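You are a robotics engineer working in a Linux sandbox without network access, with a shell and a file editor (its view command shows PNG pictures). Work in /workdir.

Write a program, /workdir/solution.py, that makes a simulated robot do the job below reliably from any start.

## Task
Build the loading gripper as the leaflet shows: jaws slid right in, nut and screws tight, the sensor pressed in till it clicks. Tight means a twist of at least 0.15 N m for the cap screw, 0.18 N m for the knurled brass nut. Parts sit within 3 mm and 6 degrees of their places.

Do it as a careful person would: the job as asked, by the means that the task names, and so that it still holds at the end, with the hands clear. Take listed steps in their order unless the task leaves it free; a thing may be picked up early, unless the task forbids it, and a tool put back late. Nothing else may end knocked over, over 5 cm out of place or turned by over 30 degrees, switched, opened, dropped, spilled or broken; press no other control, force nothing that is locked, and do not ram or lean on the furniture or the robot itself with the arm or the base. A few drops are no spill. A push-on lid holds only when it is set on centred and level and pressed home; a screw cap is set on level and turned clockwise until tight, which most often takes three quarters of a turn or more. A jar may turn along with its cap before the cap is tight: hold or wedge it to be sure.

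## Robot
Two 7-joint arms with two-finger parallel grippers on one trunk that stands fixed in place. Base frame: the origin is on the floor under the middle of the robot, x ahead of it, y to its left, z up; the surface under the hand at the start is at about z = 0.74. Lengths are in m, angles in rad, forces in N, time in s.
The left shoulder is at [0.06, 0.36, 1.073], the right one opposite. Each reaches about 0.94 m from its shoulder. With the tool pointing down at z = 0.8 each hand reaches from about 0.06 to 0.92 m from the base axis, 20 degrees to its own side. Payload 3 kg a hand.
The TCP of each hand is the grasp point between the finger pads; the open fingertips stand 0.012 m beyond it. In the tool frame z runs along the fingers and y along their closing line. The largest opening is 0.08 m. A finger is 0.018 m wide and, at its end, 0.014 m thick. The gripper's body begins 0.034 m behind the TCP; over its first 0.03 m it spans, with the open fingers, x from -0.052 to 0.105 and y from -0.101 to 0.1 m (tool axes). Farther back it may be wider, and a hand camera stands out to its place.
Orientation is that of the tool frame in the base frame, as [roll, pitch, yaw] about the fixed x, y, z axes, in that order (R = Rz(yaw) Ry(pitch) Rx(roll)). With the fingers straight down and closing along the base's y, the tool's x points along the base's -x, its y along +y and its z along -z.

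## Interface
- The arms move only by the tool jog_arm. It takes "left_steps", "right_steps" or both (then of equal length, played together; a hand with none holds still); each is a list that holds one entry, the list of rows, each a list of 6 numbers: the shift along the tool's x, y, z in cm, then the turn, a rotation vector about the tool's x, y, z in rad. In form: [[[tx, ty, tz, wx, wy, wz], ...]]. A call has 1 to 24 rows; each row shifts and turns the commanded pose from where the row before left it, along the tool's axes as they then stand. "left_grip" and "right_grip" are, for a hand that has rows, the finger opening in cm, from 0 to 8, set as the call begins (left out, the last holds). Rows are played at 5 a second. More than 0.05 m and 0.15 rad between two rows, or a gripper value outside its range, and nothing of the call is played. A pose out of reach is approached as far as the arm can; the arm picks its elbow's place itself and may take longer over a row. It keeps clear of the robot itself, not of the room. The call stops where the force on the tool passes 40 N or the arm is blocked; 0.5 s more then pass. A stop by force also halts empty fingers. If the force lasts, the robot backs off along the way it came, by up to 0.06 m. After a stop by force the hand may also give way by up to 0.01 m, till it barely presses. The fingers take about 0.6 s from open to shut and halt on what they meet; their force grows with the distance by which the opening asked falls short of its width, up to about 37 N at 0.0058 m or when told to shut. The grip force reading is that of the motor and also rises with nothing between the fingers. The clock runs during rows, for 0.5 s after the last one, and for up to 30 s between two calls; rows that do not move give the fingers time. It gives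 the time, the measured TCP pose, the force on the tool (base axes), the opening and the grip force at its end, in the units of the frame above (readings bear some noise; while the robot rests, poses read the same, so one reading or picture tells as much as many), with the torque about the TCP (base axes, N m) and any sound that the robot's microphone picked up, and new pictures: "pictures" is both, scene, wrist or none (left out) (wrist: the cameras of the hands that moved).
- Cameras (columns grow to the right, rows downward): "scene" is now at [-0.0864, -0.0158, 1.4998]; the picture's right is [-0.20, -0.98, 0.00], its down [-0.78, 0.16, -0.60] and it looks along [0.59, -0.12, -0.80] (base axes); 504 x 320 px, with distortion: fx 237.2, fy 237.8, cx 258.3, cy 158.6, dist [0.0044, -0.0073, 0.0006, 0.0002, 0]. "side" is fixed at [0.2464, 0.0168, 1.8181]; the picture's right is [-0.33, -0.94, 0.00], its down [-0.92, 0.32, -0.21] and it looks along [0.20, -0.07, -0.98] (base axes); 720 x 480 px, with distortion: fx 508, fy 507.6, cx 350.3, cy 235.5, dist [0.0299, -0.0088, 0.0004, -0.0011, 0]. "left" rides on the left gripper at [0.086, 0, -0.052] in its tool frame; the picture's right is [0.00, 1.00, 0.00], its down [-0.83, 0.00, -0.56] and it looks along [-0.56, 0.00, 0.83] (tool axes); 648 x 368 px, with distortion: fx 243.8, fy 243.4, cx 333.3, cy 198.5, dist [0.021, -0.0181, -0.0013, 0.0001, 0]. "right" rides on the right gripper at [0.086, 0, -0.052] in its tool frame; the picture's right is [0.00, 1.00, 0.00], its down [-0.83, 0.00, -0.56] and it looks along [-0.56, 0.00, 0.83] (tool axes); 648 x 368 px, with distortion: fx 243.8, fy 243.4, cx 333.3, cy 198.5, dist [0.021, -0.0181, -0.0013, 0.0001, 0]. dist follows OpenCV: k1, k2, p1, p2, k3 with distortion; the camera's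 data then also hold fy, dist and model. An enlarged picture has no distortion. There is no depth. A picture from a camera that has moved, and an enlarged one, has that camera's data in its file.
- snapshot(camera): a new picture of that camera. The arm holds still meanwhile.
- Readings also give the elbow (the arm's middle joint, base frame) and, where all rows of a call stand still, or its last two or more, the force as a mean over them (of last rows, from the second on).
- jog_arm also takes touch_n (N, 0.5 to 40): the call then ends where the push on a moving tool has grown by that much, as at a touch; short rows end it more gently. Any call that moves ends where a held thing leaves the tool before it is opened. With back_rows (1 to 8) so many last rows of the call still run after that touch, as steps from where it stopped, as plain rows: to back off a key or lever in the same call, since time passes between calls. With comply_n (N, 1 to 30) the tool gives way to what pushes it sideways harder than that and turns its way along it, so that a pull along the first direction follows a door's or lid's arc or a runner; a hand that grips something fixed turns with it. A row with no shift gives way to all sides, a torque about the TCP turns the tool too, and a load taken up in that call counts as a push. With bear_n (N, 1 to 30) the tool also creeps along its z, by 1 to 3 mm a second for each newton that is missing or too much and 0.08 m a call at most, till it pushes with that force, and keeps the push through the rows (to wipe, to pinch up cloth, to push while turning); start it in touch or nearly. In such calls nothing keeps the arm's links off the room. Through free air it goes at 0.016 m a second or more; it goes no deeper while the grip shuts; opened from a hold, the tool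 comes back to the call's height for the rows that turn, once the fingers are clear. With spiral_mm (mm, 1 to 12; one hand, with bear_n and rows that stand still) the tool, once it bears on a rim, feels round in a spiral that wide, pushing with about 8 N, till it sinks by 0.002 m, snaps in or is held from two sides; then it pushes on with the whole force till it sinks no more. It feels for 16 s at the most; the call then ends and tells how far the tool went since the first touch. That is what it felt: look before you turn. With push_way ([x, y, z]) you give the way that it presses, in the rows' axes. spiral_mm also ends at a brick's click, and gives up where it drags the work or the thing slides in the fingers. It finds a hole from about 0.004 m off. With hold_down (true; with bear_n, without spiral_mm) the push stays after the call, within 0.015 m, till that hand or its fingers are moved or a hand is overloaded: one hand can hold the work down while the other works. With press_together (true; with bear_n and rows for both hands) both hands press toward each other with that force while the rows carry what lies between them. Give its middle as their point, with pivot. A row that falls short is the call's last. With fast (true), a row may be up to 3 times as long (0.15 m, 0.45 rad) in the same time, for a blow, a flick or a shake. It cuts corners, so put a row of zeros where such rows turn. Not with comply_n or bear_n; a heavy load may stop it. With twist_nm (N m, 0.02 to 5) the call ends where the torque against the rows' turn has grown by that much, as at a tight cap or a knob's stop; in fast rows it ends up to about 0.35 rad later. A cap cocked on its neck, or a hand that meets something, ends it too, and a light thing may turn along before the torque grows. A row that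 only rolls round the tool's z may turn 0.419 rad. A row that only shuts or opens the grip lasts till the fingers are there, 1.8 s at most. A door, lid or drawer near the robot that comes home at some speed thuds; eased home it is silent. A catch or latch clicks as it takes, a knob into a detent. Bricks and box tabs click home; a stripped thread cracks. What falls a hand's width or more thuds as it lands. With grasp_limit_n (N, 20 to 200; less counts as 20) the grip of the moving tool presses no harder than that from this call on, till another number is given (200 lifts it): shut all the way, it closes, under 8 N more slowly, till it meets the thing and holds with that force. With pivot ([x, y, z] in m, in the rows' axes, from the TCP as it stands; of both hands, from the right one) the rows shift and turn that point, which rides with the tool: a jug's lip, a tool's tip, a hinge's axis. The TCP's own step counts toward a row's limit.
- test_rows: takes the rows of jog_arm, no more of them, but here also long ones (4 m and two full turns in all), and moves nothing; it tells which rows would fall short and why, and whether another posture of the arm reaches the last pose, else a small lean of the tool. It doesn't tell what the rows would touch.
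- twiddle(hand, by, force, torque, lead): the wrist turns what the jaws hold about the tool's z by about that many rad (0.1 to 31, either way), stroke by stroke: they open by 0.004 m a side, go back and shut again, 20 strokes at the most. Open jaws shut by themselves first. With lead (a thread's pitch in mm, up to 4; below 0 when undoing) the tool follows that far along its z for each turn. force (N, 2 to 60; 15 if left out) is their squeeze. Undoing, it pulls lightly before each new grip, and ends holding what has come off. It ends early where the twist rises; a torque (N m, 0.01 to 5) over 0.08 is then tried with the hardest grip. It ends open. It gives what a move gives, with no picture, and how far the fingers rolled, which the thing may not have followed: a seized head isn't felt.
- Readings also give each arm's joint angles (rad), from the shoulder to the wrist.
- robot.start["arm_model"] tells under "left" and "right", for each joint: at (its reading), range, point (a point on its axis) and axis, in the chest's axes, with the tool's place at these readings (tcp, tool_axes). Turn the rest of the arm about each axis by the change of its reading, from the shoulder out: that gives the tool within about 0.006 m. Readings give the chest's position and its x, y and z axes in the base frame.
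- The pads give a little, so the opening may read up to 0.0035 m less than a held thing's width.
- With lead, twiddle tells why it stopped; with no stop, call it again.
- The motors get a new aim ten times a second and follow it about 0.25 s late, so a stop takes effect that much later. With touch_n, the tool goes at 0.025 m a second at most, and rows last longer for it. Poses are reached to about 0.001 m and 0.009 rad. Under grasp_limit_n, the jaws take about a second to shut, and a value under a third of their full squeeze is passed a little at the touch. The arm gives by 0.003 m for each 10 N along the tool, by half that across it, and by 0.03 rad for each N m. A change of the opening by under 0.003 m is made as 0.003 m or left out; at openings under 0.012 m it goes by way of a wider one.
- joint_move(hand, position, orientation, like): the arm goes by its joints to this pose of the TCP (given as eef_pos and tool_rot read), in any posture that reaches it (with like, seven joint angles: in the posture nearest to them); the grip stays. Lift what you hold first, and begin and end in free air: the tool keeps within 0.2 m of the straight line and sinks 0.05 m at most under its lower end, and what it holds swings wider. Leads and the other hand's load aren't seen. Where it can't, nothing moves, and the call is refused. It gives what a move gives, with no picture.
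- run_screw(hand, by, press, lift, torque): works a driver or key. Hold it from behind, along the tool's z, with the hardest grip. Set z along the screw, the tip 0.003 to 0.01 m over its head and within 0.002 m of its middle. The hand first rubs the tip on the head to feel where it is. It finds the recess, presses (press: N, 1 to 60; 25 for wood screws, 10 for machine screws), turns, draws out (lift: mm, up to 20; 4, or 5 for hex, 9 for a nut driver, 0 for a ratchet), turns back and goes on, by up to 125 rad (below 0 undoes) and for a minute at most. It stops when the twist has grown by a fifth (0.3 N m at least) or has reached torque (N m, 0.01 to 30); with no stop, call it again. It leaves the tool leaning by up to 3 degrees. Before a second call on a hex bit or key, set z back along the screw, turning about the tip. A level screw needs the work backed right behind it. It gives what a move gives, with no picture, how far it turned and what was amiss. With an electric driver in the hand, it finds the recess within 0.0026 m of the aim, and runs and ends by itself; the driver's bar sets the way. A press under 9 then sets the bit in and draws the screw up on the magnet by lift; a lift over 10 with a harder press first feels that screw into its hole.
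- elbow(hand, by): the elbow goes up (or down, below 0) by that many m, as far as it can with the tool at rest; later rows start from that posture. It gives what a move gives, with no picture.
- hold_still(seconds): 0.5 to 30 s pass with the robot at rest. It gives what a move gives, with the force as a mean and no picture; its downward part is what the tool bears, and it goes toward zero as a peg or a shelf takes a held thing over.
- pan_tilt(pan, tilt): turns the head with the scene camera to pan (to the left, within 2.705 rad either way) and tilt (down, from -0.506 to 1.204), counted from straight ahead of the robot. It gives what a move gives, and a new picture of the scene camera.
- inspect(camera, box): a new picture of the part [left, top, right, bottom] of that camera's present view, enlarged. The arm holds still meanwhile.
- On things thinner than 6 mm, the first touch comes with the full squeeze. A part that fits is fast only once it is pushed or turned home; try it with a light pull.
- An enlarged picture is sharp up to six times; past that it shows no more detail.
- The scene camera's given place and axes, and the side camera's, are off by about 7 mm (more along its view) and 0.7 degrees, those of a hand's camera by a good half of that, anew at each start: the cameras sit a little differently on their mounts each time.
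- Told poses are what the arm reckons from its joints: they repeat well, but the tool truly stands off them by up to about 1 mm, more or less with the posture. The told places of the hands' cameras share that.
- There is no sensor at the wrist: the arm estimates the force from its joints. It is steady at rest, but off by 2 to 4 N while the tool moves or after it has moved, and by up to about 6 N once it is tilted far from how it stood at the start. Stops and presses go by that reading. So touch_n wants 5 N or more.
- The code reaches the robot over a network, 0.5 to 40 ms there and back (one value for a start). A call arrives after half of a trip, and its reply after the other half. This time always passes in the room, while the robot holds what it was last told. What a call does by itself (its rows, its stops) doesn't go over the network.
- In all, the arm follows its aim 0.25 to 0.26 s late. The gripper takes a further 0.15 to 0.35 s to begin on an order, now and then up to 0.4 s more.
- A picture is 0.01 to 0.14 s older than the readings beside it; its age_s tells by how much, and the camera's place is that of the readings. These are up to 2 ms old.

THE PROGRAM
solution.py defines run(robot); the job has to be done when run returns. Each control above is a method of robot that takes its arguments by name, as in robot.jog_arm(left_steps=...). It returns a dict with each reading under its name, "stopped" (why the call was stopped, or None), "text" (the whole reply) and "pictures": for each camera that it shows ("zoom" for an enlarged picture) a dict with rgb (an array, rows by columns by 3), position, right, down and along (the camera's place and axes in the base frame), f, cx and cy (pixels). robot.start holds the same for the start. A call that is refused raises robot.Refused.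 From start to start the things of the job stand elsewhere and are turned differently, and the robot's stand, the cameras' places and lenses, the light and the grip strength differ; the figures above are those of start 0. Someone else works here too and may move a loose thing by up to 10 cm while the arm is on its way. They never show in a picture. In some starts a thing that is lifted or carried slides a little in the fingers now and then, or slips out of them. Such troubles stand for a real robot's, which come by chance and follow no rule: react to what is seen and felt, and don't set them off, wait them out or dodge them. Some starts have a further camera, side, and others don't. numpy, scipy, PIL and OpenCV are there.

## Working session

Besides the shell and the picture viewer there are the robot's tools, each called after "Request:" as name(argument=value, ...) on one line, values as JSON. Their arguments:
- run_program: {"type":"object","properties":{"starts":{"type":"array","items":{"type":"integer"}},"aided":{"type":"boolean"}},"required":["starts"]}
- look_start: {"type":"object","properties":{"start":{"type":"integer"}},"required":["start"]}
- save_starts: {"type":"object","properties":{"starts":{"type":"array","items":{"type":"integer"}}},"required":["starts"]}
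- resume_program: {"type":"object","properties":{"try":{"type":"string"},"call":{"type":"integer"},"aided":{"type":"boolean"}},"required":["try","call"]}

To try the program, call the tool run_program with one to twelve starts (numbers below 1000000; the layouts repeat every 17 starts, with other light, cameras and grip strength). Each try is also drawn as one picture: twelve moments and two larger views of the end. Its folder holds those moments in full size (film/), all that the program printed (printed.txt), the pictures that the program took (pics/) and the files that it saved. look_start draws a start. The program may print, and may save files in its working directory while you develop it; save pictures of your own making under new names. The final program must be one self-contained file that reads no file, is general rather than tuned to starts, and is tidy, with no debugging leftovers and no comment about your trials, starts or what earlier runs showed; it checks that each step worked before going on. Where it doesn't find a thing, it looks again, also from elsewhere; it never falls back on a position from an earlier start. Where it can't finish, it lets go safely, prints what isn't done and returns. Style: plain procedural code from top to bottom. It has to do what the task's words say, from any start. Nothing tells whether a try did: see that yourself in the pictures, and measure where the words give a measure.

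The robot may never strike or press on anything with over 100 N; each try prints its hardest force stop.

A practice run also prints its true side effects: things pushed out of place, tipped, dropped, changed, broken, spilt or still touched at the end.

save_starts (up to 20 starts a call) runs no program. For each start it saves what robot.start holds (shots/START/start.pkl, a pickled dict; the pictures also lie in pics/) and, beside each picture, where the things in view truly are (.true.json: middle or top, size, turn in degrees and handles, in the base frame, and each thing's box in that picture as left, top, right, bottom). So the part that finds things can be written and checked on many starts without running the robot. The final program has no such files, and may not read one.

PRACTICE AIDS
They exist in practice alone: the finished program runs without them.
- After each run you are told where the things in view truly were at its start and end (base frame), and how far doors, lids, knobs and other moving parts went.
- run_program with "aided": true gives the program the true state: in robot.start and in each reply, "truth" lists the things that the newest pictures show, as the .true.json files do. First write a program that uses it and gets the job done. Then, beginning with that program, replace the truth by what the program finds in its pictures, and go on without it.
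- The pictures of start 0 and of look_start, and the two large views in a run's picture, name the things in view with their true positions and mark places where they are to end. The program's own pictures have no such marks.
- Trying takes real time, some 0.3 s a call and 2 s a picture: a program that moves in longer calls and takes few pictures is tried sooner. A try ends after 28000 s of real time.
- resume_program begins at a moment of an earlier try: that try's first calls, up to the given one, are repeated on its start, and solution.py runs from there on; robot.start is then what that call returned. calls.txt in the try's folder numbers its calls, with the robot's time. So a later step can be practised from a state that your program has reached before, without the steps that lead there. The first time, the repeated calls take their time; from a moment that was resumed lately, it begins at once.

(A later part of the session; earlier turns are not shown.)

Request:
resume_program(try="052_start64", call=365, aided=false)

```text
start 64: the program ran to its end; ended at 1463 s after 610 calls; force stops 0; side effects: none; picture: runs/055_start64/film.png
truly, at the start (base frame, m): base jaw middle [0.545, 0.159, 0.757], turned 64.0 degrees; gripper finger middle [0.513, -0.091, 0.765], turned -157.0 degrees; base jaw middle [0.49, 0.188, 0.757], turned 93.0 degrees; gripper finger middle [0.765, 0.38, 0.765], turned -27.0 degrees; base jaw middle [0.444, 0.401, 0.757], turned -90.0 degrees; gripper finger middle [0.675, 0.287, 0.765], turned -157.0 degrees; bronze ring middle [0.361, 0.117, 0.752], turned -122.0 degrees; blue buffer middle [0.458, 0.049, 0.747], turned 100.0 degrees; pusher star middle [0.372, -0.095, 0.747], turned 147.0 degrees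; cap screw middle [0.591, -0.093, 0.745], turned -169.0 degrees; cap screw middle [0.655, -0.195, 0.745], turned -133.0 degrees; cap screw middle [0.425, -0.243, 0.745], turned 151.0 degrees; knurled brass nut middle [0.416, -0.194, 0.746], turned 44.0 degrees; green sensor middle [0.499, -0.398, 0.749], turned 74.0 degrees; cross-handled hex key middle [0.67, -0.096, 0.798], turned -54.0 degrees; screw rack middle [0.51, -0.24, 0.754], turned -90.0 degrees
truly, at the end (base frame, m): base jaw middle [0.518, 0.03, 0.813], turned 179.0 degrees; gripper finger middle [0.582, -0.008, 0.848], turned -62.0 degrees; base jaw middle [0.581, 0.066, 0.813], turned 59.0 degrees; gripper finger middle [0.516, 0.029, 0.848], turned 178.0 degrees; base jaw middle [0.581, -0.006, 0.813], turned -61.0 degrees; gripper finger middle [0.582, 0.068, 0.848], turned 58.0 degrees; bronze ring middle [0.56, 0.03, 0.808], turned -141.0 degrees; blue buffer middle [0.56, 0.03, 0.827], turned -164.0 degrees; pusher star middle [0.555, 0.022, 0.84], turned 149.0 degrees; cap screw middle [0.584, -0.011, 0.828], turned 160.0 degrees; cap screw middle [0.512, 0.03, 0.828], turned 90.0 degrees; cap screw middle [0.584, 0.072, 0.828], turned 58.0 degrees; knurled brass nut middle [0.56, 0.03, 0.853], turned 83.0 degrees; green sensor middle [0.509, 0.118, 0.801], turned 146.0 degrees; plated sleeve middle [0.425, -0.66, 0.769], turned -16.0 degrees; plated sleeve middle [0.497, -0.66, 0.769], turned 95.0 degrees
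The loading gripper is built.
```

```bash
cd /workdir; grep -E "askew|swivel|TROUBLE|pinch|CHECKPOINT" runs/055_start64/log.txt | cut -c1-170; cp -r src old/src_055; python3 dev/clean.py solution.py; wc solution.py; diff old/clean_051.py solution.py; python3 -m pyflakes solution.py 2>&1 | head; awk '{ if (length($0) > m) m = length($0) } END { print m }' solution.py
```

```text
[608 c376] swivelled []
[625 c387] swivelled []
[640 c398] swivelled []
[640 c398] CHECKPOINT swivelled
[733 c446]   swivel 14.271490009993993
[838 c502]   swivel -9.937366239718543
[926 c559]   swivel 6.318328575209961
[934 c570] CHECKPOINT screws in
[937 c575] finger askew 4.955673892485448
[951 c581]   pinch [573.7  51.9 870.4] -120 lean 0.1 F [ 1.3 -2.3 -0.6] T [ 0.51  0.14 -0.01] w 0.0216 18.8 []
[960 c589] finger askew 0.8117090880085712
[968 c594] finger askew -6.948676882837613
[978 c600]   pinch [534.6  28.4 871.2] -180 lean 0.1 F [ 1.4 -0.5  0.6] T [0.08 0.26 0.12] w 0.0216 19.5 []
[985 c607] finger askew 0.6119886647317158
[988 c612] finger askew 3.1069403668761018
[999 c618]   pinch [574.2   7.6 871.2] -60 lean 0.1 F [ 1.7 -0.7  0.2] T [0.14 0.11 0.07] w 0.0216 17.0 []
[1005 c625] finger askew 0.8962354141203878
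[1131 c718] CHECKPOINT tight0
[1235 c788] CHECKPOINT tight1
[1350 c870] CHECKPOINT tight2
[1350 c870] CHECKPOINT the screws
[1403 c914] CHECKPOINT sensor in
[1416 c924] CHECKPOINT the sensor
[1444 c951] CHECKPOINT putting the key back
[1459 c964] askew at last [np.float64(1.89193039924678), np.float64(1.8251395618831419), np.float64(2.446559638958609)]
[1459 c964] CHECKPOINT checking the jaws
unused run
2453 lines; longest 155
  2453  16113 121867 solution.py
1745a1746,1755
> def swivel(angle):
>     """A finger's turn about its pin, in its own axes."""
>     return shift(13 * MM) @ turn(Z * angle) @ shift(-13 * MM)
> 
> 
> def askew(finger):
>     """The turn that would bring a finger in line with its slot."""
>     return wrap(heading(inv(finger['pose']) @ pose_of('chuck')), 120 * DEG)
> 
> 
1749c1759,1760
<     for slides in ([0], range(-12, 25, 3)):
---
>     swivels = range(-30, 31, 4) if thing['kind'] == 'finger' and (len(group) == 2 or not state['held']) else []
>     for slides, angles in (([0], []), (range(-12, 25, 3), swivels)):
1752,1753c1763,1764
<         for x in slides:
<             start = old @ shift(x * MM)
---
>         for x, angle in [(x, 0) for x in slides] + [(x, angle) for x in (-2, 1, 4) for angle in angles]:
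>             start = old @ shift(x * MM) @ swivel(angle * DEG)
1756c1767
<             tried.append((edge_share(view, shape, seen, others), seen))
---
>             tried.append((edge_share(view, shape, seen, others) - 0.05 * bool(angle), seen))
1945a1957,1966
> def straighten(hand, finger):
>     """With the held screw's tip in its hole, leads a finger that has swivelled on its pin back over the thread. Returns that move."""
>     old, angle, start, change = finger['pose'], askew(finger), tool(hand), np.eye(4)
>     for part in (0.25, 0.5, 0.75, 1) if abs(angle) > 2.5 * DEG else ():
>         change = old @ swivel(part * angle) @ inv(old)
>         creep(hand, change @ start, 0.004)
>     follow(riders(finger), old, change @ old)
>     return change
> 
> 
1955a1977,1979
>     if leg['site']['on']['kind'] == 'finger':
>         change = straighten(hand, leg['site']['on'])
>         end, rest = change @ end, change @ rest
2138,2139c2162,2174
< def true_star(least, most):
<     """Sees to it that the star's arms stand that far ahead of the middles between the slots. Returns whether it had to be turned.
---
> def pinch_straight(thing, places, width):
>     """Turns a thing on the body by shutting the fingers on an arm of it at a place where that arm belongs."""
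>     hand, pose = go_over(easiest([place @ spin @ DOWN for place in places for spin in SPINS[::12]], width, thing), 0.05)
>     local = inv(pose_of('chuck')) @ pose
>     resight_body(hand)
>     pose = pose_of('chuck') @ local
>     arrive(hand, raised(pose, 0.018), 0.05, opening=width + 2 * PLAY)
>     if creep(hand, pose, 0.01) > 2 * MM:
>         raise Trouble(f'the fingers came down on the {thing["kind"]}')
>     grip(hand, 0, 20)
>     grip(hand, width + 2 * PLAY)
>     move(hand, hover_over(pose), 0.1)
> 
2141c2176,2177
<     The fingers turn it by shutting on one arm at the place where that arm belongs."""
---
> def true_star(least, most):
>     """Sees to it that the star's arms stand that far ahead of the middles between the slots. Returns whether it had to be turned."""
2151,2163c2187,2188
<         width = 0.01 + 0.09 * abs(ahead - STAR_LEAD)
<         poses = [slot(i) @ turn(Z * (60 * DEG + STAR_LEAD)) @ shift(34 * MM, 0, (STAR_HOME + 11) * MM) @ spin @ DOWN
<                  for i in range(3) for spin in SPINS[::12]]
<         hand, pose = go_over(easiest(poses, width, star), 0.05)
<         local = inv(pose_of('chuck')) @ pose
<         resight_body(hand)
<         pose = pose_of('chuck') @ local
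<         arrive(hand, raised(pose, 0.012), 0.05, opening=width + 2 * PLAY)
<         if creep(hand, pose, 0.01) > 2 * MM:
<             raise Trouble('the fingers came down on the star')
<         grip(hand, 0, 20)
<         grip(hand, width + 2 * PLAY)
<         move(hand, hover_over(pose), 0.1)
---
>         arms = [slot(i) @ turn(Z * (60 * DEG + STAR_LEAD)) @ shift(34 * MM, 0, (STAR_HOME + 11) * MM) for i in range(3)]
>         pinch_straight(star, arms, 0.01 + 0.09 * abs(ahead - STAR_LEAD))
2253a2279,2290
> def true_finger(finger):
>     """Sees to it that a finger stands in line with its slot; that can only be mended while its screw is loose."""
>     for count in range(3):
>         sight_base(look_at(finger), finger)
>         angle = askew(finger)
>         if abs(angle) < (2.5, 2.5, 5)[count] * DEG:
>             return
>         pinch_straight(finger, [finger['pose'] @ swivel(angle) @ shift(-21.5 * MM, 0, 47 * MM)], 0.022 + 0.03 * abs(angle))
>         follow(riders(finger), finger['pose'], finger['pose'] @ swivel(angle))
>     raise Trouble('a finger does not stand straight')
> 
> 
2326,2328c2363,2367
<     for i in range(3):
<         if not on_slot('screw', i).get('tight'):
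<             carry('key', lambda: key_sites(on_slot('finger', i), on_slot('screw', i)), drive)
---
>     loose = [i for i in range(3) if not on_slot('screw', i).get('tight')]
>     for i in () if state['held'] else loose:
>         true_finger(on_slot('finger', i))
>     for i in loose:
>         carry('key', lambda: key_sites(on_slot('finger', i), on_slot('screw', i)), drive)
2374a2414,2415
>     if any(abs(askew(finger)) > 6 * DEG for finger in things_of('finger')):
>         raise Trouble('a finger is not straight')
2380c2421
<          ('checking the jaws', 4, check_jaws), ('putting the key back', 6, return_key)]
---
>          ('putting the key back', 6, return_key), ('checking the jaws', 4, check_jaws)]
python3.13: No module named pyflakes
155
```

Request:
run_program(starts=[89,90,91,92,93,94,95,96,97,98], aided=false)

```text
start 89: the program ran to its end; ended at 1249 s after 842 calls; force stops 1, the hardest at 40 N; side effects: none; picture: runs/056_start89/film.png
truly, at the start (base frame, m): base jaw middle [0.384, 0.07, 0.757], turned -88.0 degrees; gripper finger middle [0.507, 0.298, 0.765], turned 8.0 degrees; base jaw middle [0.531, 0.108, 0.757], turned 159.0 degrees; gripper finger middle [0.588, 0.275, 0.765], turned 43.0 degrees; base jaw middle [0.444, 0.185, 0.757], turned 35.0 degrees; gripper finger middle [0.647, 0.041, 0.765], turned 8.0 degrees; bronze ring middle [0.339, -0.043, 0.752], turned -17.0 degrees; blue buffer middle [0.447, 0.103, 0.747], turned 119.0 degrees; pusher star middle [0.443, -0.163, 0.747], turned 49.0 degrees; cap screw middle [0.447, -0.256, 0.745], turned -163.0 degrees; cap screw middle [0.407, -0.265, 0.745], turned 176.0 degrees; cap screw middle [0.381, -0.331, 0.745], turned 145.0 degrees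; knurled brass nut middle [0.508, -0.484, 0.746], turned -153.0 degrees; green sensor middle [0.591, -0.375, 0.749], turned -63.0 degrees; cross-handled hex key middle [0.605, -0.249, 0.798], turned -67.0 degrees; leaflet middle [0.825, -0.01, 0.873], turned -85.0 degrees
truly, at the end (base frame, m): base jaw middle [0.581, -0.034, 0.813], turned 60.0 degrees; gripper finger middle [0.516, -0.07, 0.848], turned 180.0 degrees; base jaw middle [0.581, -0.106, 0.813], turned -61.0 degrees; gripper finger middle [0.582, -0.032, 0.848], turned 59.0 degrees; base jaw middle [0.518, -0.07, 0.813], turned 179.0 degrees; gripper finger middle [0.582, -0.108, 0.848], turned -62.0 degrees; bronze ring middle [0.56, -0.07, 0.808], turned -11.0 degrees; blue buffer middle [0.56, -0.07, 0.827], turned 120.0 degrees; pusher star middle [0.57, -0.07, 0.84], turned -90.0 degrees; cap screw middle [0.584, -0.111, 0.828], turned -166.0 degrees; cap screw middle [0.512, -0.07, 0.828], turned 84.0 degrees; cap screw middle [0.584, -0.029, 0.828], turned -71.0 degrees; knurled brass nut middle [0.56, -0.07, 0.853], turned -110.0 degrees; green sensor middle [0.509, 0.018, 0.801], turned 161.0 degrees; screw rack middle [0.51, -0.34, 0.754], turned -90.0 degrees; cross-handled hex key middle [0.605, -0.246, 0.799], turned -68.0 degrees
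Trouble: the jaw sticks in its slot.
The loading gripper is built.

start 90: the program ran to its end; ended at 1426 s after 943 calls; force stops 0; side effects: none; picture: runs/056_start90/film.png
truly, at the start (base frame, m): base jaw middle [0.516, 0.146, 0.757], turned -11.0 degrees; gripper finger middle [0.6, 0.119, 0.765], turned -161.0 degrees; base jaw middle [0.559, 0.23, 0.757], turned 167.0 degrees; gripper finger middle [0.389, 0.344, 0.765], turned 172.0 degrees; base jaw middle [0.485, 0.367, 0.757], turned -144.0 degrees; gripper finger middle [0.557, 0.332, 0.765], turned -109.0 degrees; bronze ring middle [0.418, 0.139, 0.752], turned -71.0 degrees; blue buffer middle [0.615, 0.055, 0.747], turned 1.0 degrees; pusher star middle [0.41, -0.128, 0.747], turned 26.0 degrees; cap screw middle [0.498, -0.161, 0.745], turned 126.0 degrees; cap screw middle [0.613, -0.138, 0.745], turned 55.0 degrees; cap screw middle [0.402, -0.396, 0.745], turned 25.0 degrees; knurled brass nut middle [0.295, -0.232, 0.746], turned 130.0 degrees; green sensor middle [0.527, -0.451, 0.749], turned -61.0 degrees; cross-handled hex key middle [0.579, -0.313, 0.798], turned -83.0 degrees; leaflet middle [0.771, -0.008, 0.873], turned -82.0 degrees
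truly, at the end (base frame, m): base jaw middle [0.531, -0.056, 0.813], turned -61.0 degrees; gripper finger middle [0.532, 0.018, 0.848], turned 59.0 degrees; base jaw middle [0.531, 0.016, 0.813], turned 59.0 degrees; gripper finger middle [0.532, -0.058, 0.848], turned -61.0 degrees; base jaw middle [0.468, -0.02, 0.813], turned 179.0 degrees; gripper finger middle [0.466, -0.02, 0.848], turned 179.0 degrees; bronze ring middle [0.51, -0.02, 0.808], turned -76.0 degrees; blue buffer middle [0.51, -0.02, 0.827], turned -88.0 degrees; pusher star middle [0.505, -0.011, 0.84], turned 30.0 degrees; cap screw middle [0.534, 0.021, 0.828], turned -20.0 degrees; cap screw middle [0.533, -0.061, 0.828], turned 177.0 degrees; cap screw middle [0.462, -0.02, 0.828], turned 88.0 degrees; knurled brass nut middle [0.51, -0.02, 0.853], turned -143.0 degrees; green sensor middle [0.459, 0.068, 0.801], turned 71.0 degrees; cross-handled hex key middle [0.579, -0.314, 0.798], turned -83.0 degrees; screw rack middle [0.46, -0.29, 0.754], turned -90.0 degrees
The loading gripper is built.

start 91: the program ran to its end; ended at 1585 s after 951 calls; force stops 0; side effects: none; picture: runs/056_start91/film.png
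truly, at the start (base frame, m): base jaw middle [0.627, 0.225, 0.757], turned 115.0 degrees; gripper finger middle [0.593, -0.064, 0.765], turned -29.0 degrees; base jaw middle [0.342, 0.261, 0.757], turned 112.0 degrees; gripper finger middle [0.616, 0.314, 0.765], turned -178.0 degrees; base jaw middle [0.404, 0.431, 0.757], turned 88.0 degrees; gripper finger middle [0.662, 0.148, 0.765], turned 169.0 degrees; bronze ring middle [0.486, -0.09, 0.752], turned -116.0 degrees; blue buffer middle [0.381, -0.042, 0.747], turned -143.0 degrees; pusher star middle [0.413, -0.321, 0.747], turned 169.0 degrees; cap screw middle [0.582, -0.126, 0.745], turned 10.0 degrees; cap screw middle [0.458, -0.215, 0.745], turned 120.0 degrees; cap screw middle [0.616, -0.29, 0.745], turned -46.0 degrees; knurled brass nut middle [0.412, -0.247, 0.746], turned 2.0 degrees; green sensor middle [0.718, -0.293, 0.749], turned 15.0 degrees; cross-handled hex key middle [0.685, -0.189, 0.798], turned -98.0 degrees; screw rack middle [0.51, -0.24, 0.754], turned -90.0 degrees
truly, at the end (base frame, m): base jaw middle [0.581, 0.066, 0.813], turned 59.0 degrees; gripper finger middle [0.582, -0.008, 0.848], turned -61.0 degrees; base jaw middle [0.581, -0.006, 0.813], turned -61.0 degrees; gripper finger middle [0.582, 0.068, 0.848], turned 59.0 degrees; base jaw middle [0.518, 0.03, 0.813], turned 179.0 degrees; gripper finger middle [0.516, 0.03, 0.848], turned 178.0 degrees; bronze ring middle [0.56, 0.03, 0.808], turned -105.0 degrees; blue buffer middle [0.56, 0.03, 0.827], turned -126.0 degrees; pusher star middle [0.555, 0.021, 0.84], turned 150.0 degrees; cap screw middle [0.512, 0.03, 0.828], turned 50.0 degrees; cap screw middle [0.584, -0.011, 0.828], turned -143.0 degrees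; cap screw middle [0.584, 0.071, 0.828], turned 21.0 degrees; knurled brass nut middle [0.56, 0.03, 0.853], turned 36.0 degrees; green sensor middle [0.509, 0.118, 0.801], turned 117.0 degrees; plated sleeve middle [0.425, -0.66, 0.769], turned -16.0 degrees; plated sleeve middle [0.497, -0.66, 0.769], turned 95.0 degrees
Trouble: the finger slipped out of the right hand.
The loading gripper is built.

start 92: the program ran to its end; ended at 1479 s after 924 calls; force stops 0; side effects: none; picture: runs/056_start92/film.png
truly, at the start (base frame, m): base jaw middle [0.778, 0.149, 0.757], turned -39.0 degrees; gripper finger middle [0.626, 0.246, 0.765], turned -164.0 degrees; base jaw middle [0.531, 0.305, 0.757], turned 83.0 degrees; gripper finger middle [0.766, 0.359, 0.765], turned 120.0 degrees; base jaw middle [0.657, 0.342, 0.757], turned -134.0 degrees; gripper finger middle [0.644, 0.144, 0.765], turned -9.0 degrees; bronze ring middle [0.456, 0.174, 0.752], turned -116.0 degrees; blue buffer middle [0.805, 0.23, 0.747], turned -144.0 degrees; pusher star middle [0.487, 0.085, 0.747], turned 107.0 degrees; cap screw middle [0.66, -0.123, 0.745], turned 105.0 degrees; cap screw middle [0.497, -0.127, 0.745], turned 141.0 degrees; cap screw middle [0.613, -0.151, 0.745], turned 66.0 degrees; knurled brass nut middle [0.489, -0.336, 0.746], turned 8.0 degrees; green sensor middle [0.549, -0.308, 0.749], turned 123.0 degrees; cross-handled hex key middle [0.796, -0.147, 0.798], turned -79.0 degrees; screw rack middle [0.527, -0.159, 0.754], turned -106.0 degrees
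truly, at the end (base frame, m): base jaw middle [0.681, -0.006, 0.813], turned -61.0 degrees; gripper finger middle [0.616, 0.03, 0.848], turned 178.0 degrees; base jaw middle [0.681, 0.067, 0.813], turned 59.0 degrees; gripper finger middle [0.682, 0.069, 0.848], turned 59.0 degrees; base jaw middle [0.618, 0.03, 0.813], turned 179.0 degrees; gripper finger middle [0.681, -0.008, 0.848], turned -58.0 degrees; bronze ring middle [0.66, 0.03, 0.808], turned -91.0 degrees; blue buffer middle [0.66, 0.03, 0.827], turned -169.0 degrees; pusher star middle [0.655, 0.039, 0.84], turned 30.0 degrees; cap screw middle [0.684, -0.011, 0.828], turned -171.0 degrees; cap screw middle [0.612, 0.03, 0.828], turned 96.0 degrees; cap screw middle [0.684, 0.072, 0.828], turned -55.0 degrees; knurled brass nut middle [0.66, 0.03, 0.853], turned 56.0 degrees; green sensor middle [0.609, 0.118, 0.801], turned 109.0 degrees; plated sleeve middle [0.525, -0.66, 0.769], turned -16.0 degrees; plated sleeve middle [0.597, -0.66, 0.769], turned 95.0 degrees
The loading gripper is built.

start 93: the program ran to its end; ended at 2315 s after 1388 calls; force stops 0; side effects: none; picture: runs/056_start93/film.png
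truly, at the start (base frame, m): base jaw middle [0.626, 0.256, 0.757], turned -42.0 degrees; gripper finger middle [0.538, 0.435, 0.765], turned -135.0 degrees; base jaw middle [0.718, 0.33, 0.757], turned 149.0 degrees; gripper finger middle [0.606, 0.077, 0.765], turned -167.0 degrees; base jaw middle [0.811, 0.437, 0.757], turned 122.0 degrees; gripper finger middle [0.603, 0.335, 0.765], turned 97.0 degrees; bronze ring middle [0.722, 0.265, 0.752], turned -158.0 degrees; blue buffer middle [0.722, 0.497, 0.747], turned -33.0 degrees; pusher star middle [0.67, -0.044, 0.747], turned -90.0 degrees; cap screw middle [0.632, -0.169, 0.745], turned 103.0 degrees; cap screw middle [0.543, -0.118, 0.763], turned -88.0 degrees; cap screw middle [0.756, -0.174, 0.745], turned -175.0 degrees; knurled brass nut middle [0.645, -0.371, 0.746], turned -25.0 degrees; green sensor middle [0.694, -0.165, 0.749], turned 69.0 degrees; screw rack middle [0.544, -0.143, 0.754], turned -88.0 degrees; cross-handled hex key middle [0.836, -0.196, 0.798], turned -81.0 degrees
truly, at the end (base frame, m): base jaw middle [0.731, 0.043, 0.813], turned -61.0 degrees; gripper finger middle [0.666, 0.08, 0.848], turned 179.0 degrees; base jaw middle [0.668, 0.08, 0.813], turned 179.0 degrees; gripper finger middle [0.733, 0.041, 0.848], turned -61.0 degrees; base jaw middle [0.731, 0.116, 0.813], turned 59.0 degrees; gripper finger middle [0.733, 0.118, 0.848], turned 59.0 degrees; bronze ring middle [0.71, 0.08, 0.808], turned -130.0 degrees; blue buffer middle [0.71, 0.08, 0.827], turned -71.0 degrees; pusher star middle [0.705, 0.071, 0.84], turned 150.0 degrees; cap screw middle [0.662, 0.08, 0.828], turned 108.0 degrees; cap screw middle [0.734, 0.122, 0.828], turned 154.0 degrees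; cap screw middle [0.734, 0.038, 0.828], turned -159.0 degrees; knurled brass nut middle [0.71, 0.08, 0.853], turned 8.0 degrees; green sensor middle [0.659, 0.168, 0.801], turned 79.0 degrees; plated sleeve middle [0.575, -0.61, 0.769], turned -16.0 degrees; plated sleeve middle [0.575, -0.68, 0.769], turned -53.0 degrees
Trouble: the jaw is not where it was.
Trouble: the key has slid in the fingers.
Trouble: the key has slid in the fingers.
Trouble: the key has slid in the fingers.
Trouble: the key has slid in the fingers.
Trouble: the key does not get to its place.
Trouble: the key does not get to its place.
The loading gripper is built.

start 94: the program ran to its end; ended at 1371 s after 881 calls; force stops 0; side effects: none; picture: runs/056_start94/film.png
truly, at the start (base frame, m): base jaw middle [0.502, -0.045, 0.757], turned -41.0 degrees; gripper finger middle [0.643, 0.128, 0.765], turned 154.0 degrees; base jaw middle [0.714, 0.06, 0.757], turned -142.0 degrees; gripper finger middle [0.557, 0.144, 0.765], turned -158.0 degrees; base jaw middle [0.54, 0.26, 0.757], turned -98.0 degrees; gripper finger middle [0.681, 0.201, 0.765], turned 0.0 degrees; bronze ring middle [0.398, 0.026, 0.752], turned -139.0 degrees; blue buffer middle [0.416, -0.047, 0.747], turned 64.0 degrees; pusher star middle [0.663, -0.224, 0.747], turned -155.0 degrees; cap screw middle [0.459, -0.165, 0.745], turned -169.0 degrees; cap screw middle [0.485, -0.24, 0.745], turned 177.0 degrees; cap screw middle [0.393, -0.235, 0.745], turned 141.0 degrees; knurled brass nut middle [0.497, -0.514, 0.746], turned -154.0 degrees; green sensor middle [0.517, -0.445, 0.749], turned 159.0 degrees; cross-handled hex key middle [0.629, -0.372, 0.798], turned -83.0 degrees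; key stand middle [0.629, -0.372, 0.76], turned -83.0 degrees
truly, at the end (base frame, m): base jaw middle [0.631, -0.106, 0.813], turned -61.0 degrees; gripper finger middle [0.632, -0.032, 0.848], turned 59.0 degrees; base jaw middle [0.568, -0.07, 0.813], turned 180.0 degrees; gripper finger middle [0.566, -0.07, 0.848], turned 180.0 degrees; base jaw middle [0.631, -0.034, 0.813], turned 59.0 degrees; gripper finger middle [0.631, -0.108, 0.848], turned -61.0 degrees; bronze ring middle [0.61, -0.07, 0.808], turned -106.0 degrees; blue buffer middle [0.61, -0.07, 0.827], turned 52.0 degrees; pusher star middle [0.605, -0.079, 0.84], turned 150.0 degrees; cap screw middle [0.634, -0.029, 0.828], turned -47.0 degrees; cap screw middle [0.634, -0.111, 0.828], turned -148.0 degrees; cap screw middle [0.562, -0.07, 0.828], turned 54.0 degrees; knurled brass nut middle [0.61, -0.07, 0.853], turned -95.0 degrees; green sensor middle [0.559, 0.018, 0.801], turned 90.0 degrees; cross-handled hex key middle [0.628, -0.369, 0.799], turned -83.0 degrees; screw rack middle [0.56, -0.34, 0.754], turned -90.0 degrees
The loading gripper is built.

start 95: the program ran to its end; ended at 1751 s after 1070 calls; force stops 1, the hardest at 40 N; side effects: none; picture: runs/056_start95/film.png
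truly, at the start (base frame, m): base jaw middle [0.579, 0.121, 0.757], turned 106.0 degrees; gripper finger middle [0.472, 0.133, 0.765], turned -101.0 degrees; base jaw middle [0.545, 0.241, 0.757], turned 180.0 degrees; gripper finger middle [0.447, 0.35, 0.765], turned 141.0 degrees; base jaw middle [0.413, 0.229, 0.757], turned -14.0 degrees; gripper finger middle [0.655, 0.385, 0.765], turned 123.0 degrees; bronze ring middle [0.302, 0.058, 0.752], turned 31.0 degrees; blue buffer middle [0.326, 0.147, 0.747], turned 20.0 degrees; pusher star middle [0.338, -0.073, 0.747], turned -35.0 degrees; cap screw middle [0.342, 0.001, 0.745], turned 157.0 degrees; cap screw middle [0.474, -0.158, 0.763], turned -79.0 degrees; cap screw middle [0.365, -0.268, 0.746], turned 178.0 degrees; knurled brass nut middle [0.364, -0.178, 0.746], turned -123.0 degrees; green sensor middle [0.451, -0.321, 0.749], turned 161.0 degrees; cross-handled hex key middle [0.638, -0.225, 0.798], turned -80.0 degrees; key stand middle [0.638, -0.225, 0.76], turned -80.0 degrees
truly, at the end (base frame, m): base jaw middle [0.468, -0.02, 0.813], turned 179.0 degrees; gripper finger middle [0.466, -0.02, 0.848], turned 179.0 degrees; base jaw middle [0.531, 0.017, 0.813], turned 59.0 degrees; gripper finger middle [0.533, -0.058, 0.848], turned -62.0 degrees; base jaw middle [0.531, -0.056, 0.813], turned -61.0 degrees; gripper finger middle [0.532, 0.019, 0.848], turned 59.0 degrees; bronze ring middle [0.51, -0.02, 0.808], turned 4.0 degrees; blue buffer middle [0.51, -0.02, 0.827], turned -8.0 degrees; pusher star middle [0.505, -0.012, 0.84], turned 31.0 degrees; cap screw middle [0.534, -0.061, 0.828], turned 137.0 degrees; cap screw middle [0.534, 0.022, 0.828], turned 116.0 degrees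; cap screw middle [0.462, -0.02, 0.828], turned 85.0 degrees; knurled brass nut middle [0.51, -0.02, 0.853], turned -92.0 degrees; green sensor middle [0.459, 0.068, 0.801], turned 49.0 degrees; plated sleeve middle [0.375, -0.71, 0.769], turned -16.0 degrees; plated sleeve middle [0.447, -0.71, 0.769], turned 95.0 degrees
Trouble: the jaw sticks in its slot.
Trouble: the jaw does not get to its place.
Trouble: it is not clear how the screw sits in the fingers.
Trouble: the right hand has no clear way there.
Trouble: the right hand has no clear way there.
Trouble: the right hand has no clear way there.
The loading gripper is built.

start 96: the program ran to its end; ended at 1518 s after 952 calls; force stops 0; side effects: none; picture: runs/056_start96/film.png
truly, at the start (base frame, m): base jaw middle [0.394, 0.006, 0.757], turned -101.0 degrees; gripper finger middle [0.55, 0.095, 0.765], turned 25.0 degrees; base jaw middle [0.409, 0.292, 0.757], turned -89.0 degrees; gripper finger middle [0.347, 0.267, 0.765], turned -56.0 degrees; base jaw middle [0.405, 0.207, 0.757], turned -85.0 degrees; gripper finger middle [0.541, 0.299, 0.765], turned 31.0 degrees; bronze ring middle [0.43, 0.388, 0.752], turned -77.0 degrees; blue buffer middle [0.471, 0.217, 0.747], turned 9.0 degrees; pusher star middle [0.331, 0.136, 0.747], turned 88.0 degrees; cap screw middle [0.55, -0.207, 0.745], turned 154.0 degrees; cap screw middle [0.311, -0.215, 0.745], turned 40.0 degrees; cap screw middle [0.402, -0.254, 0.745], turned 179.0 degrees; knurled brass nut middle [0.358, -0.355, 0.746], turned 75.0 degrees; green sensor middle [0.458, -0.419, 0.749], turned -147.0 degrees; cross-handled hex key middle [0.594, -0.295, 0.798], turned -55.0 degrees; key stand middle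 [0.594, -0.295, 0.76], turned -55.0 degrees
truly, at the end (base frame, m): base jaw middle [0.531, -0.056, 0.813], turned -61.0 degrees; gripper finger middle [0.532, -0.058, 0.848], turned -61.0 degrees; base jaw middle [0.468, -0.02, 0.813], turned 179.0 degrees; gripper finger middle [0.466, -0.021, 0.848], turned 178.0 degrees; base jaw middle [0.531, 0.017, 0.813], turned 59.0 degrees; gripper finger middle [0.532, 0.019, 0.848], turned 59.0 degrees; bronze ring middle [0.51, -0.02, 0.808], turned -37.0 degrees; blue buffer middle [0.51, -0.02, 0.827], turned -21.0 degrees; pusher star middle [0.505, -0.011, 0.84], turned 29.0 degrees; cap screw middle [0.534, 0.022, 0.828], turned -66.0 degrees; cap screw middle [0.534, -0.061, 0.828], turned -143.0 degrees; cap screw middle [0.462, -0.02, 0.828], turned 84.0 degrees; knurled brass nut middle [0.51, -0.02, 0.853], turned 129.0 degrees; green sensor middle [0.459, 0.068, 0.801], turned 176.0 degrees; cross-handled hex key middle [0.595, -0.295, 0.798], turned -55.0 degrees; screw rack middle [0.46, -0.29, 0.754], turned -90.0 degrees
Trouble: the jaw is not where it was.
Trouble: the jaw slipped out of the right hand.
Trouble: the jaw sticks in its slot.
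The loading gripper is built.

start 97: the program ran to its end; ended at 1295 s after 875 calls; force stops 0; side effects: none; picture: runs/056_start97/film.png
truly, at the start (base frame, m): base jaw middle [0.519, 0.221, 0.757], turned -50.0 degrees; gripper finger middle [0.59, 0.311, 0.765], turned -111.0 degrees; base jaw middle [0.719, 0.268, 0.757], turned 60.0 degrees; gripper finger middle [0.421, 0.179, 0.765], turned -96.0 degrees; base jaw middle [0.664, 0.211, 0.757], turned 179.0 degrees; gripper finger middle [0.683, 0.13, 0.765], turned 75.0 degrees; bronze ring middle [0.429, 0.257, 0.752], turned -57.0 degrees; blue buffer middle [0.408, 0.073, 0.747], turned 129.0 degrees; pusher star middle [0.592, 0.128, 0.747], turned -104.0 degrees; cap screw middle [0.606, -0.174, 0.746], turned -157.0 degrees; cap screw middle [0.408, -0.097, 0.745], turned 154.0 degrees; cap screw middle [0.496, -0.204, 0.745], turned -101.0 degrees; knurled brass nut middle [0.44, -0.189, 0.746], turned 155.0 degrees; green sensor middle [0.682, -0.357, 0.749], turned -57.0 degrees; cross-handled hex key middle [0.677, -0.276, 0.798], turned -91.0 degrees; key stand middle [0.677, -0.276, 0.76], turned -91.0 degrees
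truly, at the end (base frame, m): base jaw middle [0.568, -0.02, 0.813], turned 179.0 degrees; gripper finger middle [0.566, -0.02, 0.848], turned 179.0 degrees; base jaw middle [0.631, -0.057, 0.813], turned -61.0 degrees; gripper finger middle [0.632, -0.059, 0.848], turned -61.0 degrees; base jaw middle [0.631, 0.016, 0.813], turned 59.0 degrees; gripper finger middle [0.632, 0.018, 0.848], turned 59.0 degrees; bronze ring middle [0.61, -0.02, 0.808], turned 109.0 degrees; blue buffer middle [0.61, -0.02, 0.827], turned 146.0 degrees; pusher star middle [0.62, -0.02, 0.84], turned -90.0 degrees; cap screw middle [0.634, -0.062, 0.828], turned -165.0 degrees; cap screw middle [0.634, 0.022, 0.828], turned -6.0 degrees; cap screw middle [0.562, -0.02, 0.828], turned 84.0 degrees; knurled brass nut middle [0.61, -0.02, 0.853], turned 149.0 degrees; green sensor middle [0.559, 0.068, 0.801], turned 108.0 degrees; plated sleeve middle [0.475, -0.71, 0.769], turned -16.0 degrees; screw rack middle [0.56, -0.29, 0.754], turned -90.0 degrees
Trouble: the jaw sticks in its slot.
The loading gripper is built.

start 98: the program ran to its end; ended at 1488 s after 957 calls; force stops 0; side effects: none; picture: runs/056_start98/film.png
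truly, at the start (base frame, m): base jaw middle [0.545, 0.159, 0.757], turned 64.0 degrees; gripper finger middle [0.513, -0.091, 0.765], turned -157.0 degrees; base jaw middle [0.49, 0.188, 0.757], turned 93.0 degrees; gripper finger middle [0.765, 0.38, 0.765], turned -27.0 degrees; base jaw middle [0.444, 0.401, 0.757], turned -90.0 degrees; gripper finger middle [0.675, 0.287, 0.765], turned -157.0 degrees; bronze ring middle [0.361, 0.117, 0.752], turned -122.0 degrees; blue buffer middle [0.458, 0.049, 0.747], turned 100.0 degrees; pusher star middle [0.372, -0.095, 0.747], turned 147.0 degrees; cap screw middle [0.591, -0.093, 0.745], turned -169.0 degrees; cap screw middle [0.655, -0.195, 0.745], turned -133.0 degrees; cap screw middle [0.425, -0.243, 0.745], turned 151.0 degrees; knurled brass nut middle [0.416, -0.194, 0.746], turned 44.0 degrees; green sensor middle [0.499, -0.398, 0.749], turned 74.0 degrees; cross-handled hex key middle [0.67, -0.096, 0.798], turned -54.0 degrees; key stand middle [0.67, -0.096, 0.76], turned -54.0 degrees
truly, at the end (base frame, m): base jaw middle [0.518, 0.03, 0.813], turned 179.0 degrees; gripper finger middle [0.581, -0.008, 0.848], turned -61.0 degrees; base jaw middle [0.581, 0.066, 0.813], turned 59.0 degrees; gripper finger middle [0.516, 0.03, 0.848], turned 178.0 degrees; base jaw middle [0.581, -0.006, 0.813], turned -61.0 degrees; gripper finger middle [0.582, 0.069, 0.848], turned 58.0 degrees; bronze ring middle [0.56, 0.03, 0.808], turned -143.0 degrees; blue buffer middle [0.56, 0.03, 0.827], turned -21.0 degrees; pusher star middle [0.555, 0.021, 0.84], turned 151.0 degrees; cap screw middle [0.584, -0.011, 0.828], turned 169.0 degrees; cap screw middle [0.512, 0.03, 0.828], turned 87.0 degrees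; cap screw middle [0.584, 0.071, 0.828], turned 56.0 degrees; knurled brass nut middle [0.56, 0.03, 0.853], turned 90.0 degrees; green sensor middle [0.509, 0.118, 0.801], turned 145.0 degrees; plated sleeve middle [0.425, -0.66, 0.769], turned -16.0 degrees; plated sleeve middle [0.497, -0.66, 0.769], turned 95.0 degrees
Trouble: the star slipped out of the right hand.
The loading gripper is built.
```

```bash
cd /workdir && cp solution.py old/clean_056.py; head -5 runs/056_start89/calls.txt | cut -c1-250; for s in 89 95; do echo == $s; grep -n -i -E "force|stop|40 N" runs/056_start$s/calls.txt | cut -c1-220 | grep -v -E "twist_nm|twiddle" | head -12; cat runs/056_start$s/printed.txt; done
```

```text
1 1.7 s joint_move
2 2.9 s joint_move
3 3.9 s hold_still
4 3.9 s inspect
5 5.7 s joint_move
== 89
Trouble: the jaw sticks in its slot.
The loading gripper is built.
== 95
Trouble: the jaw sticks in its slot.
Trouble: the jaw does not get to its place.
Trouble: it is not clear how the screw sits in the fingers.
Trouble: the right hand has no clear way there.
Trouble: the right hand has no clear way there.
Trouble: the right hand has no clear way there.
The loading gripper is built.
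```

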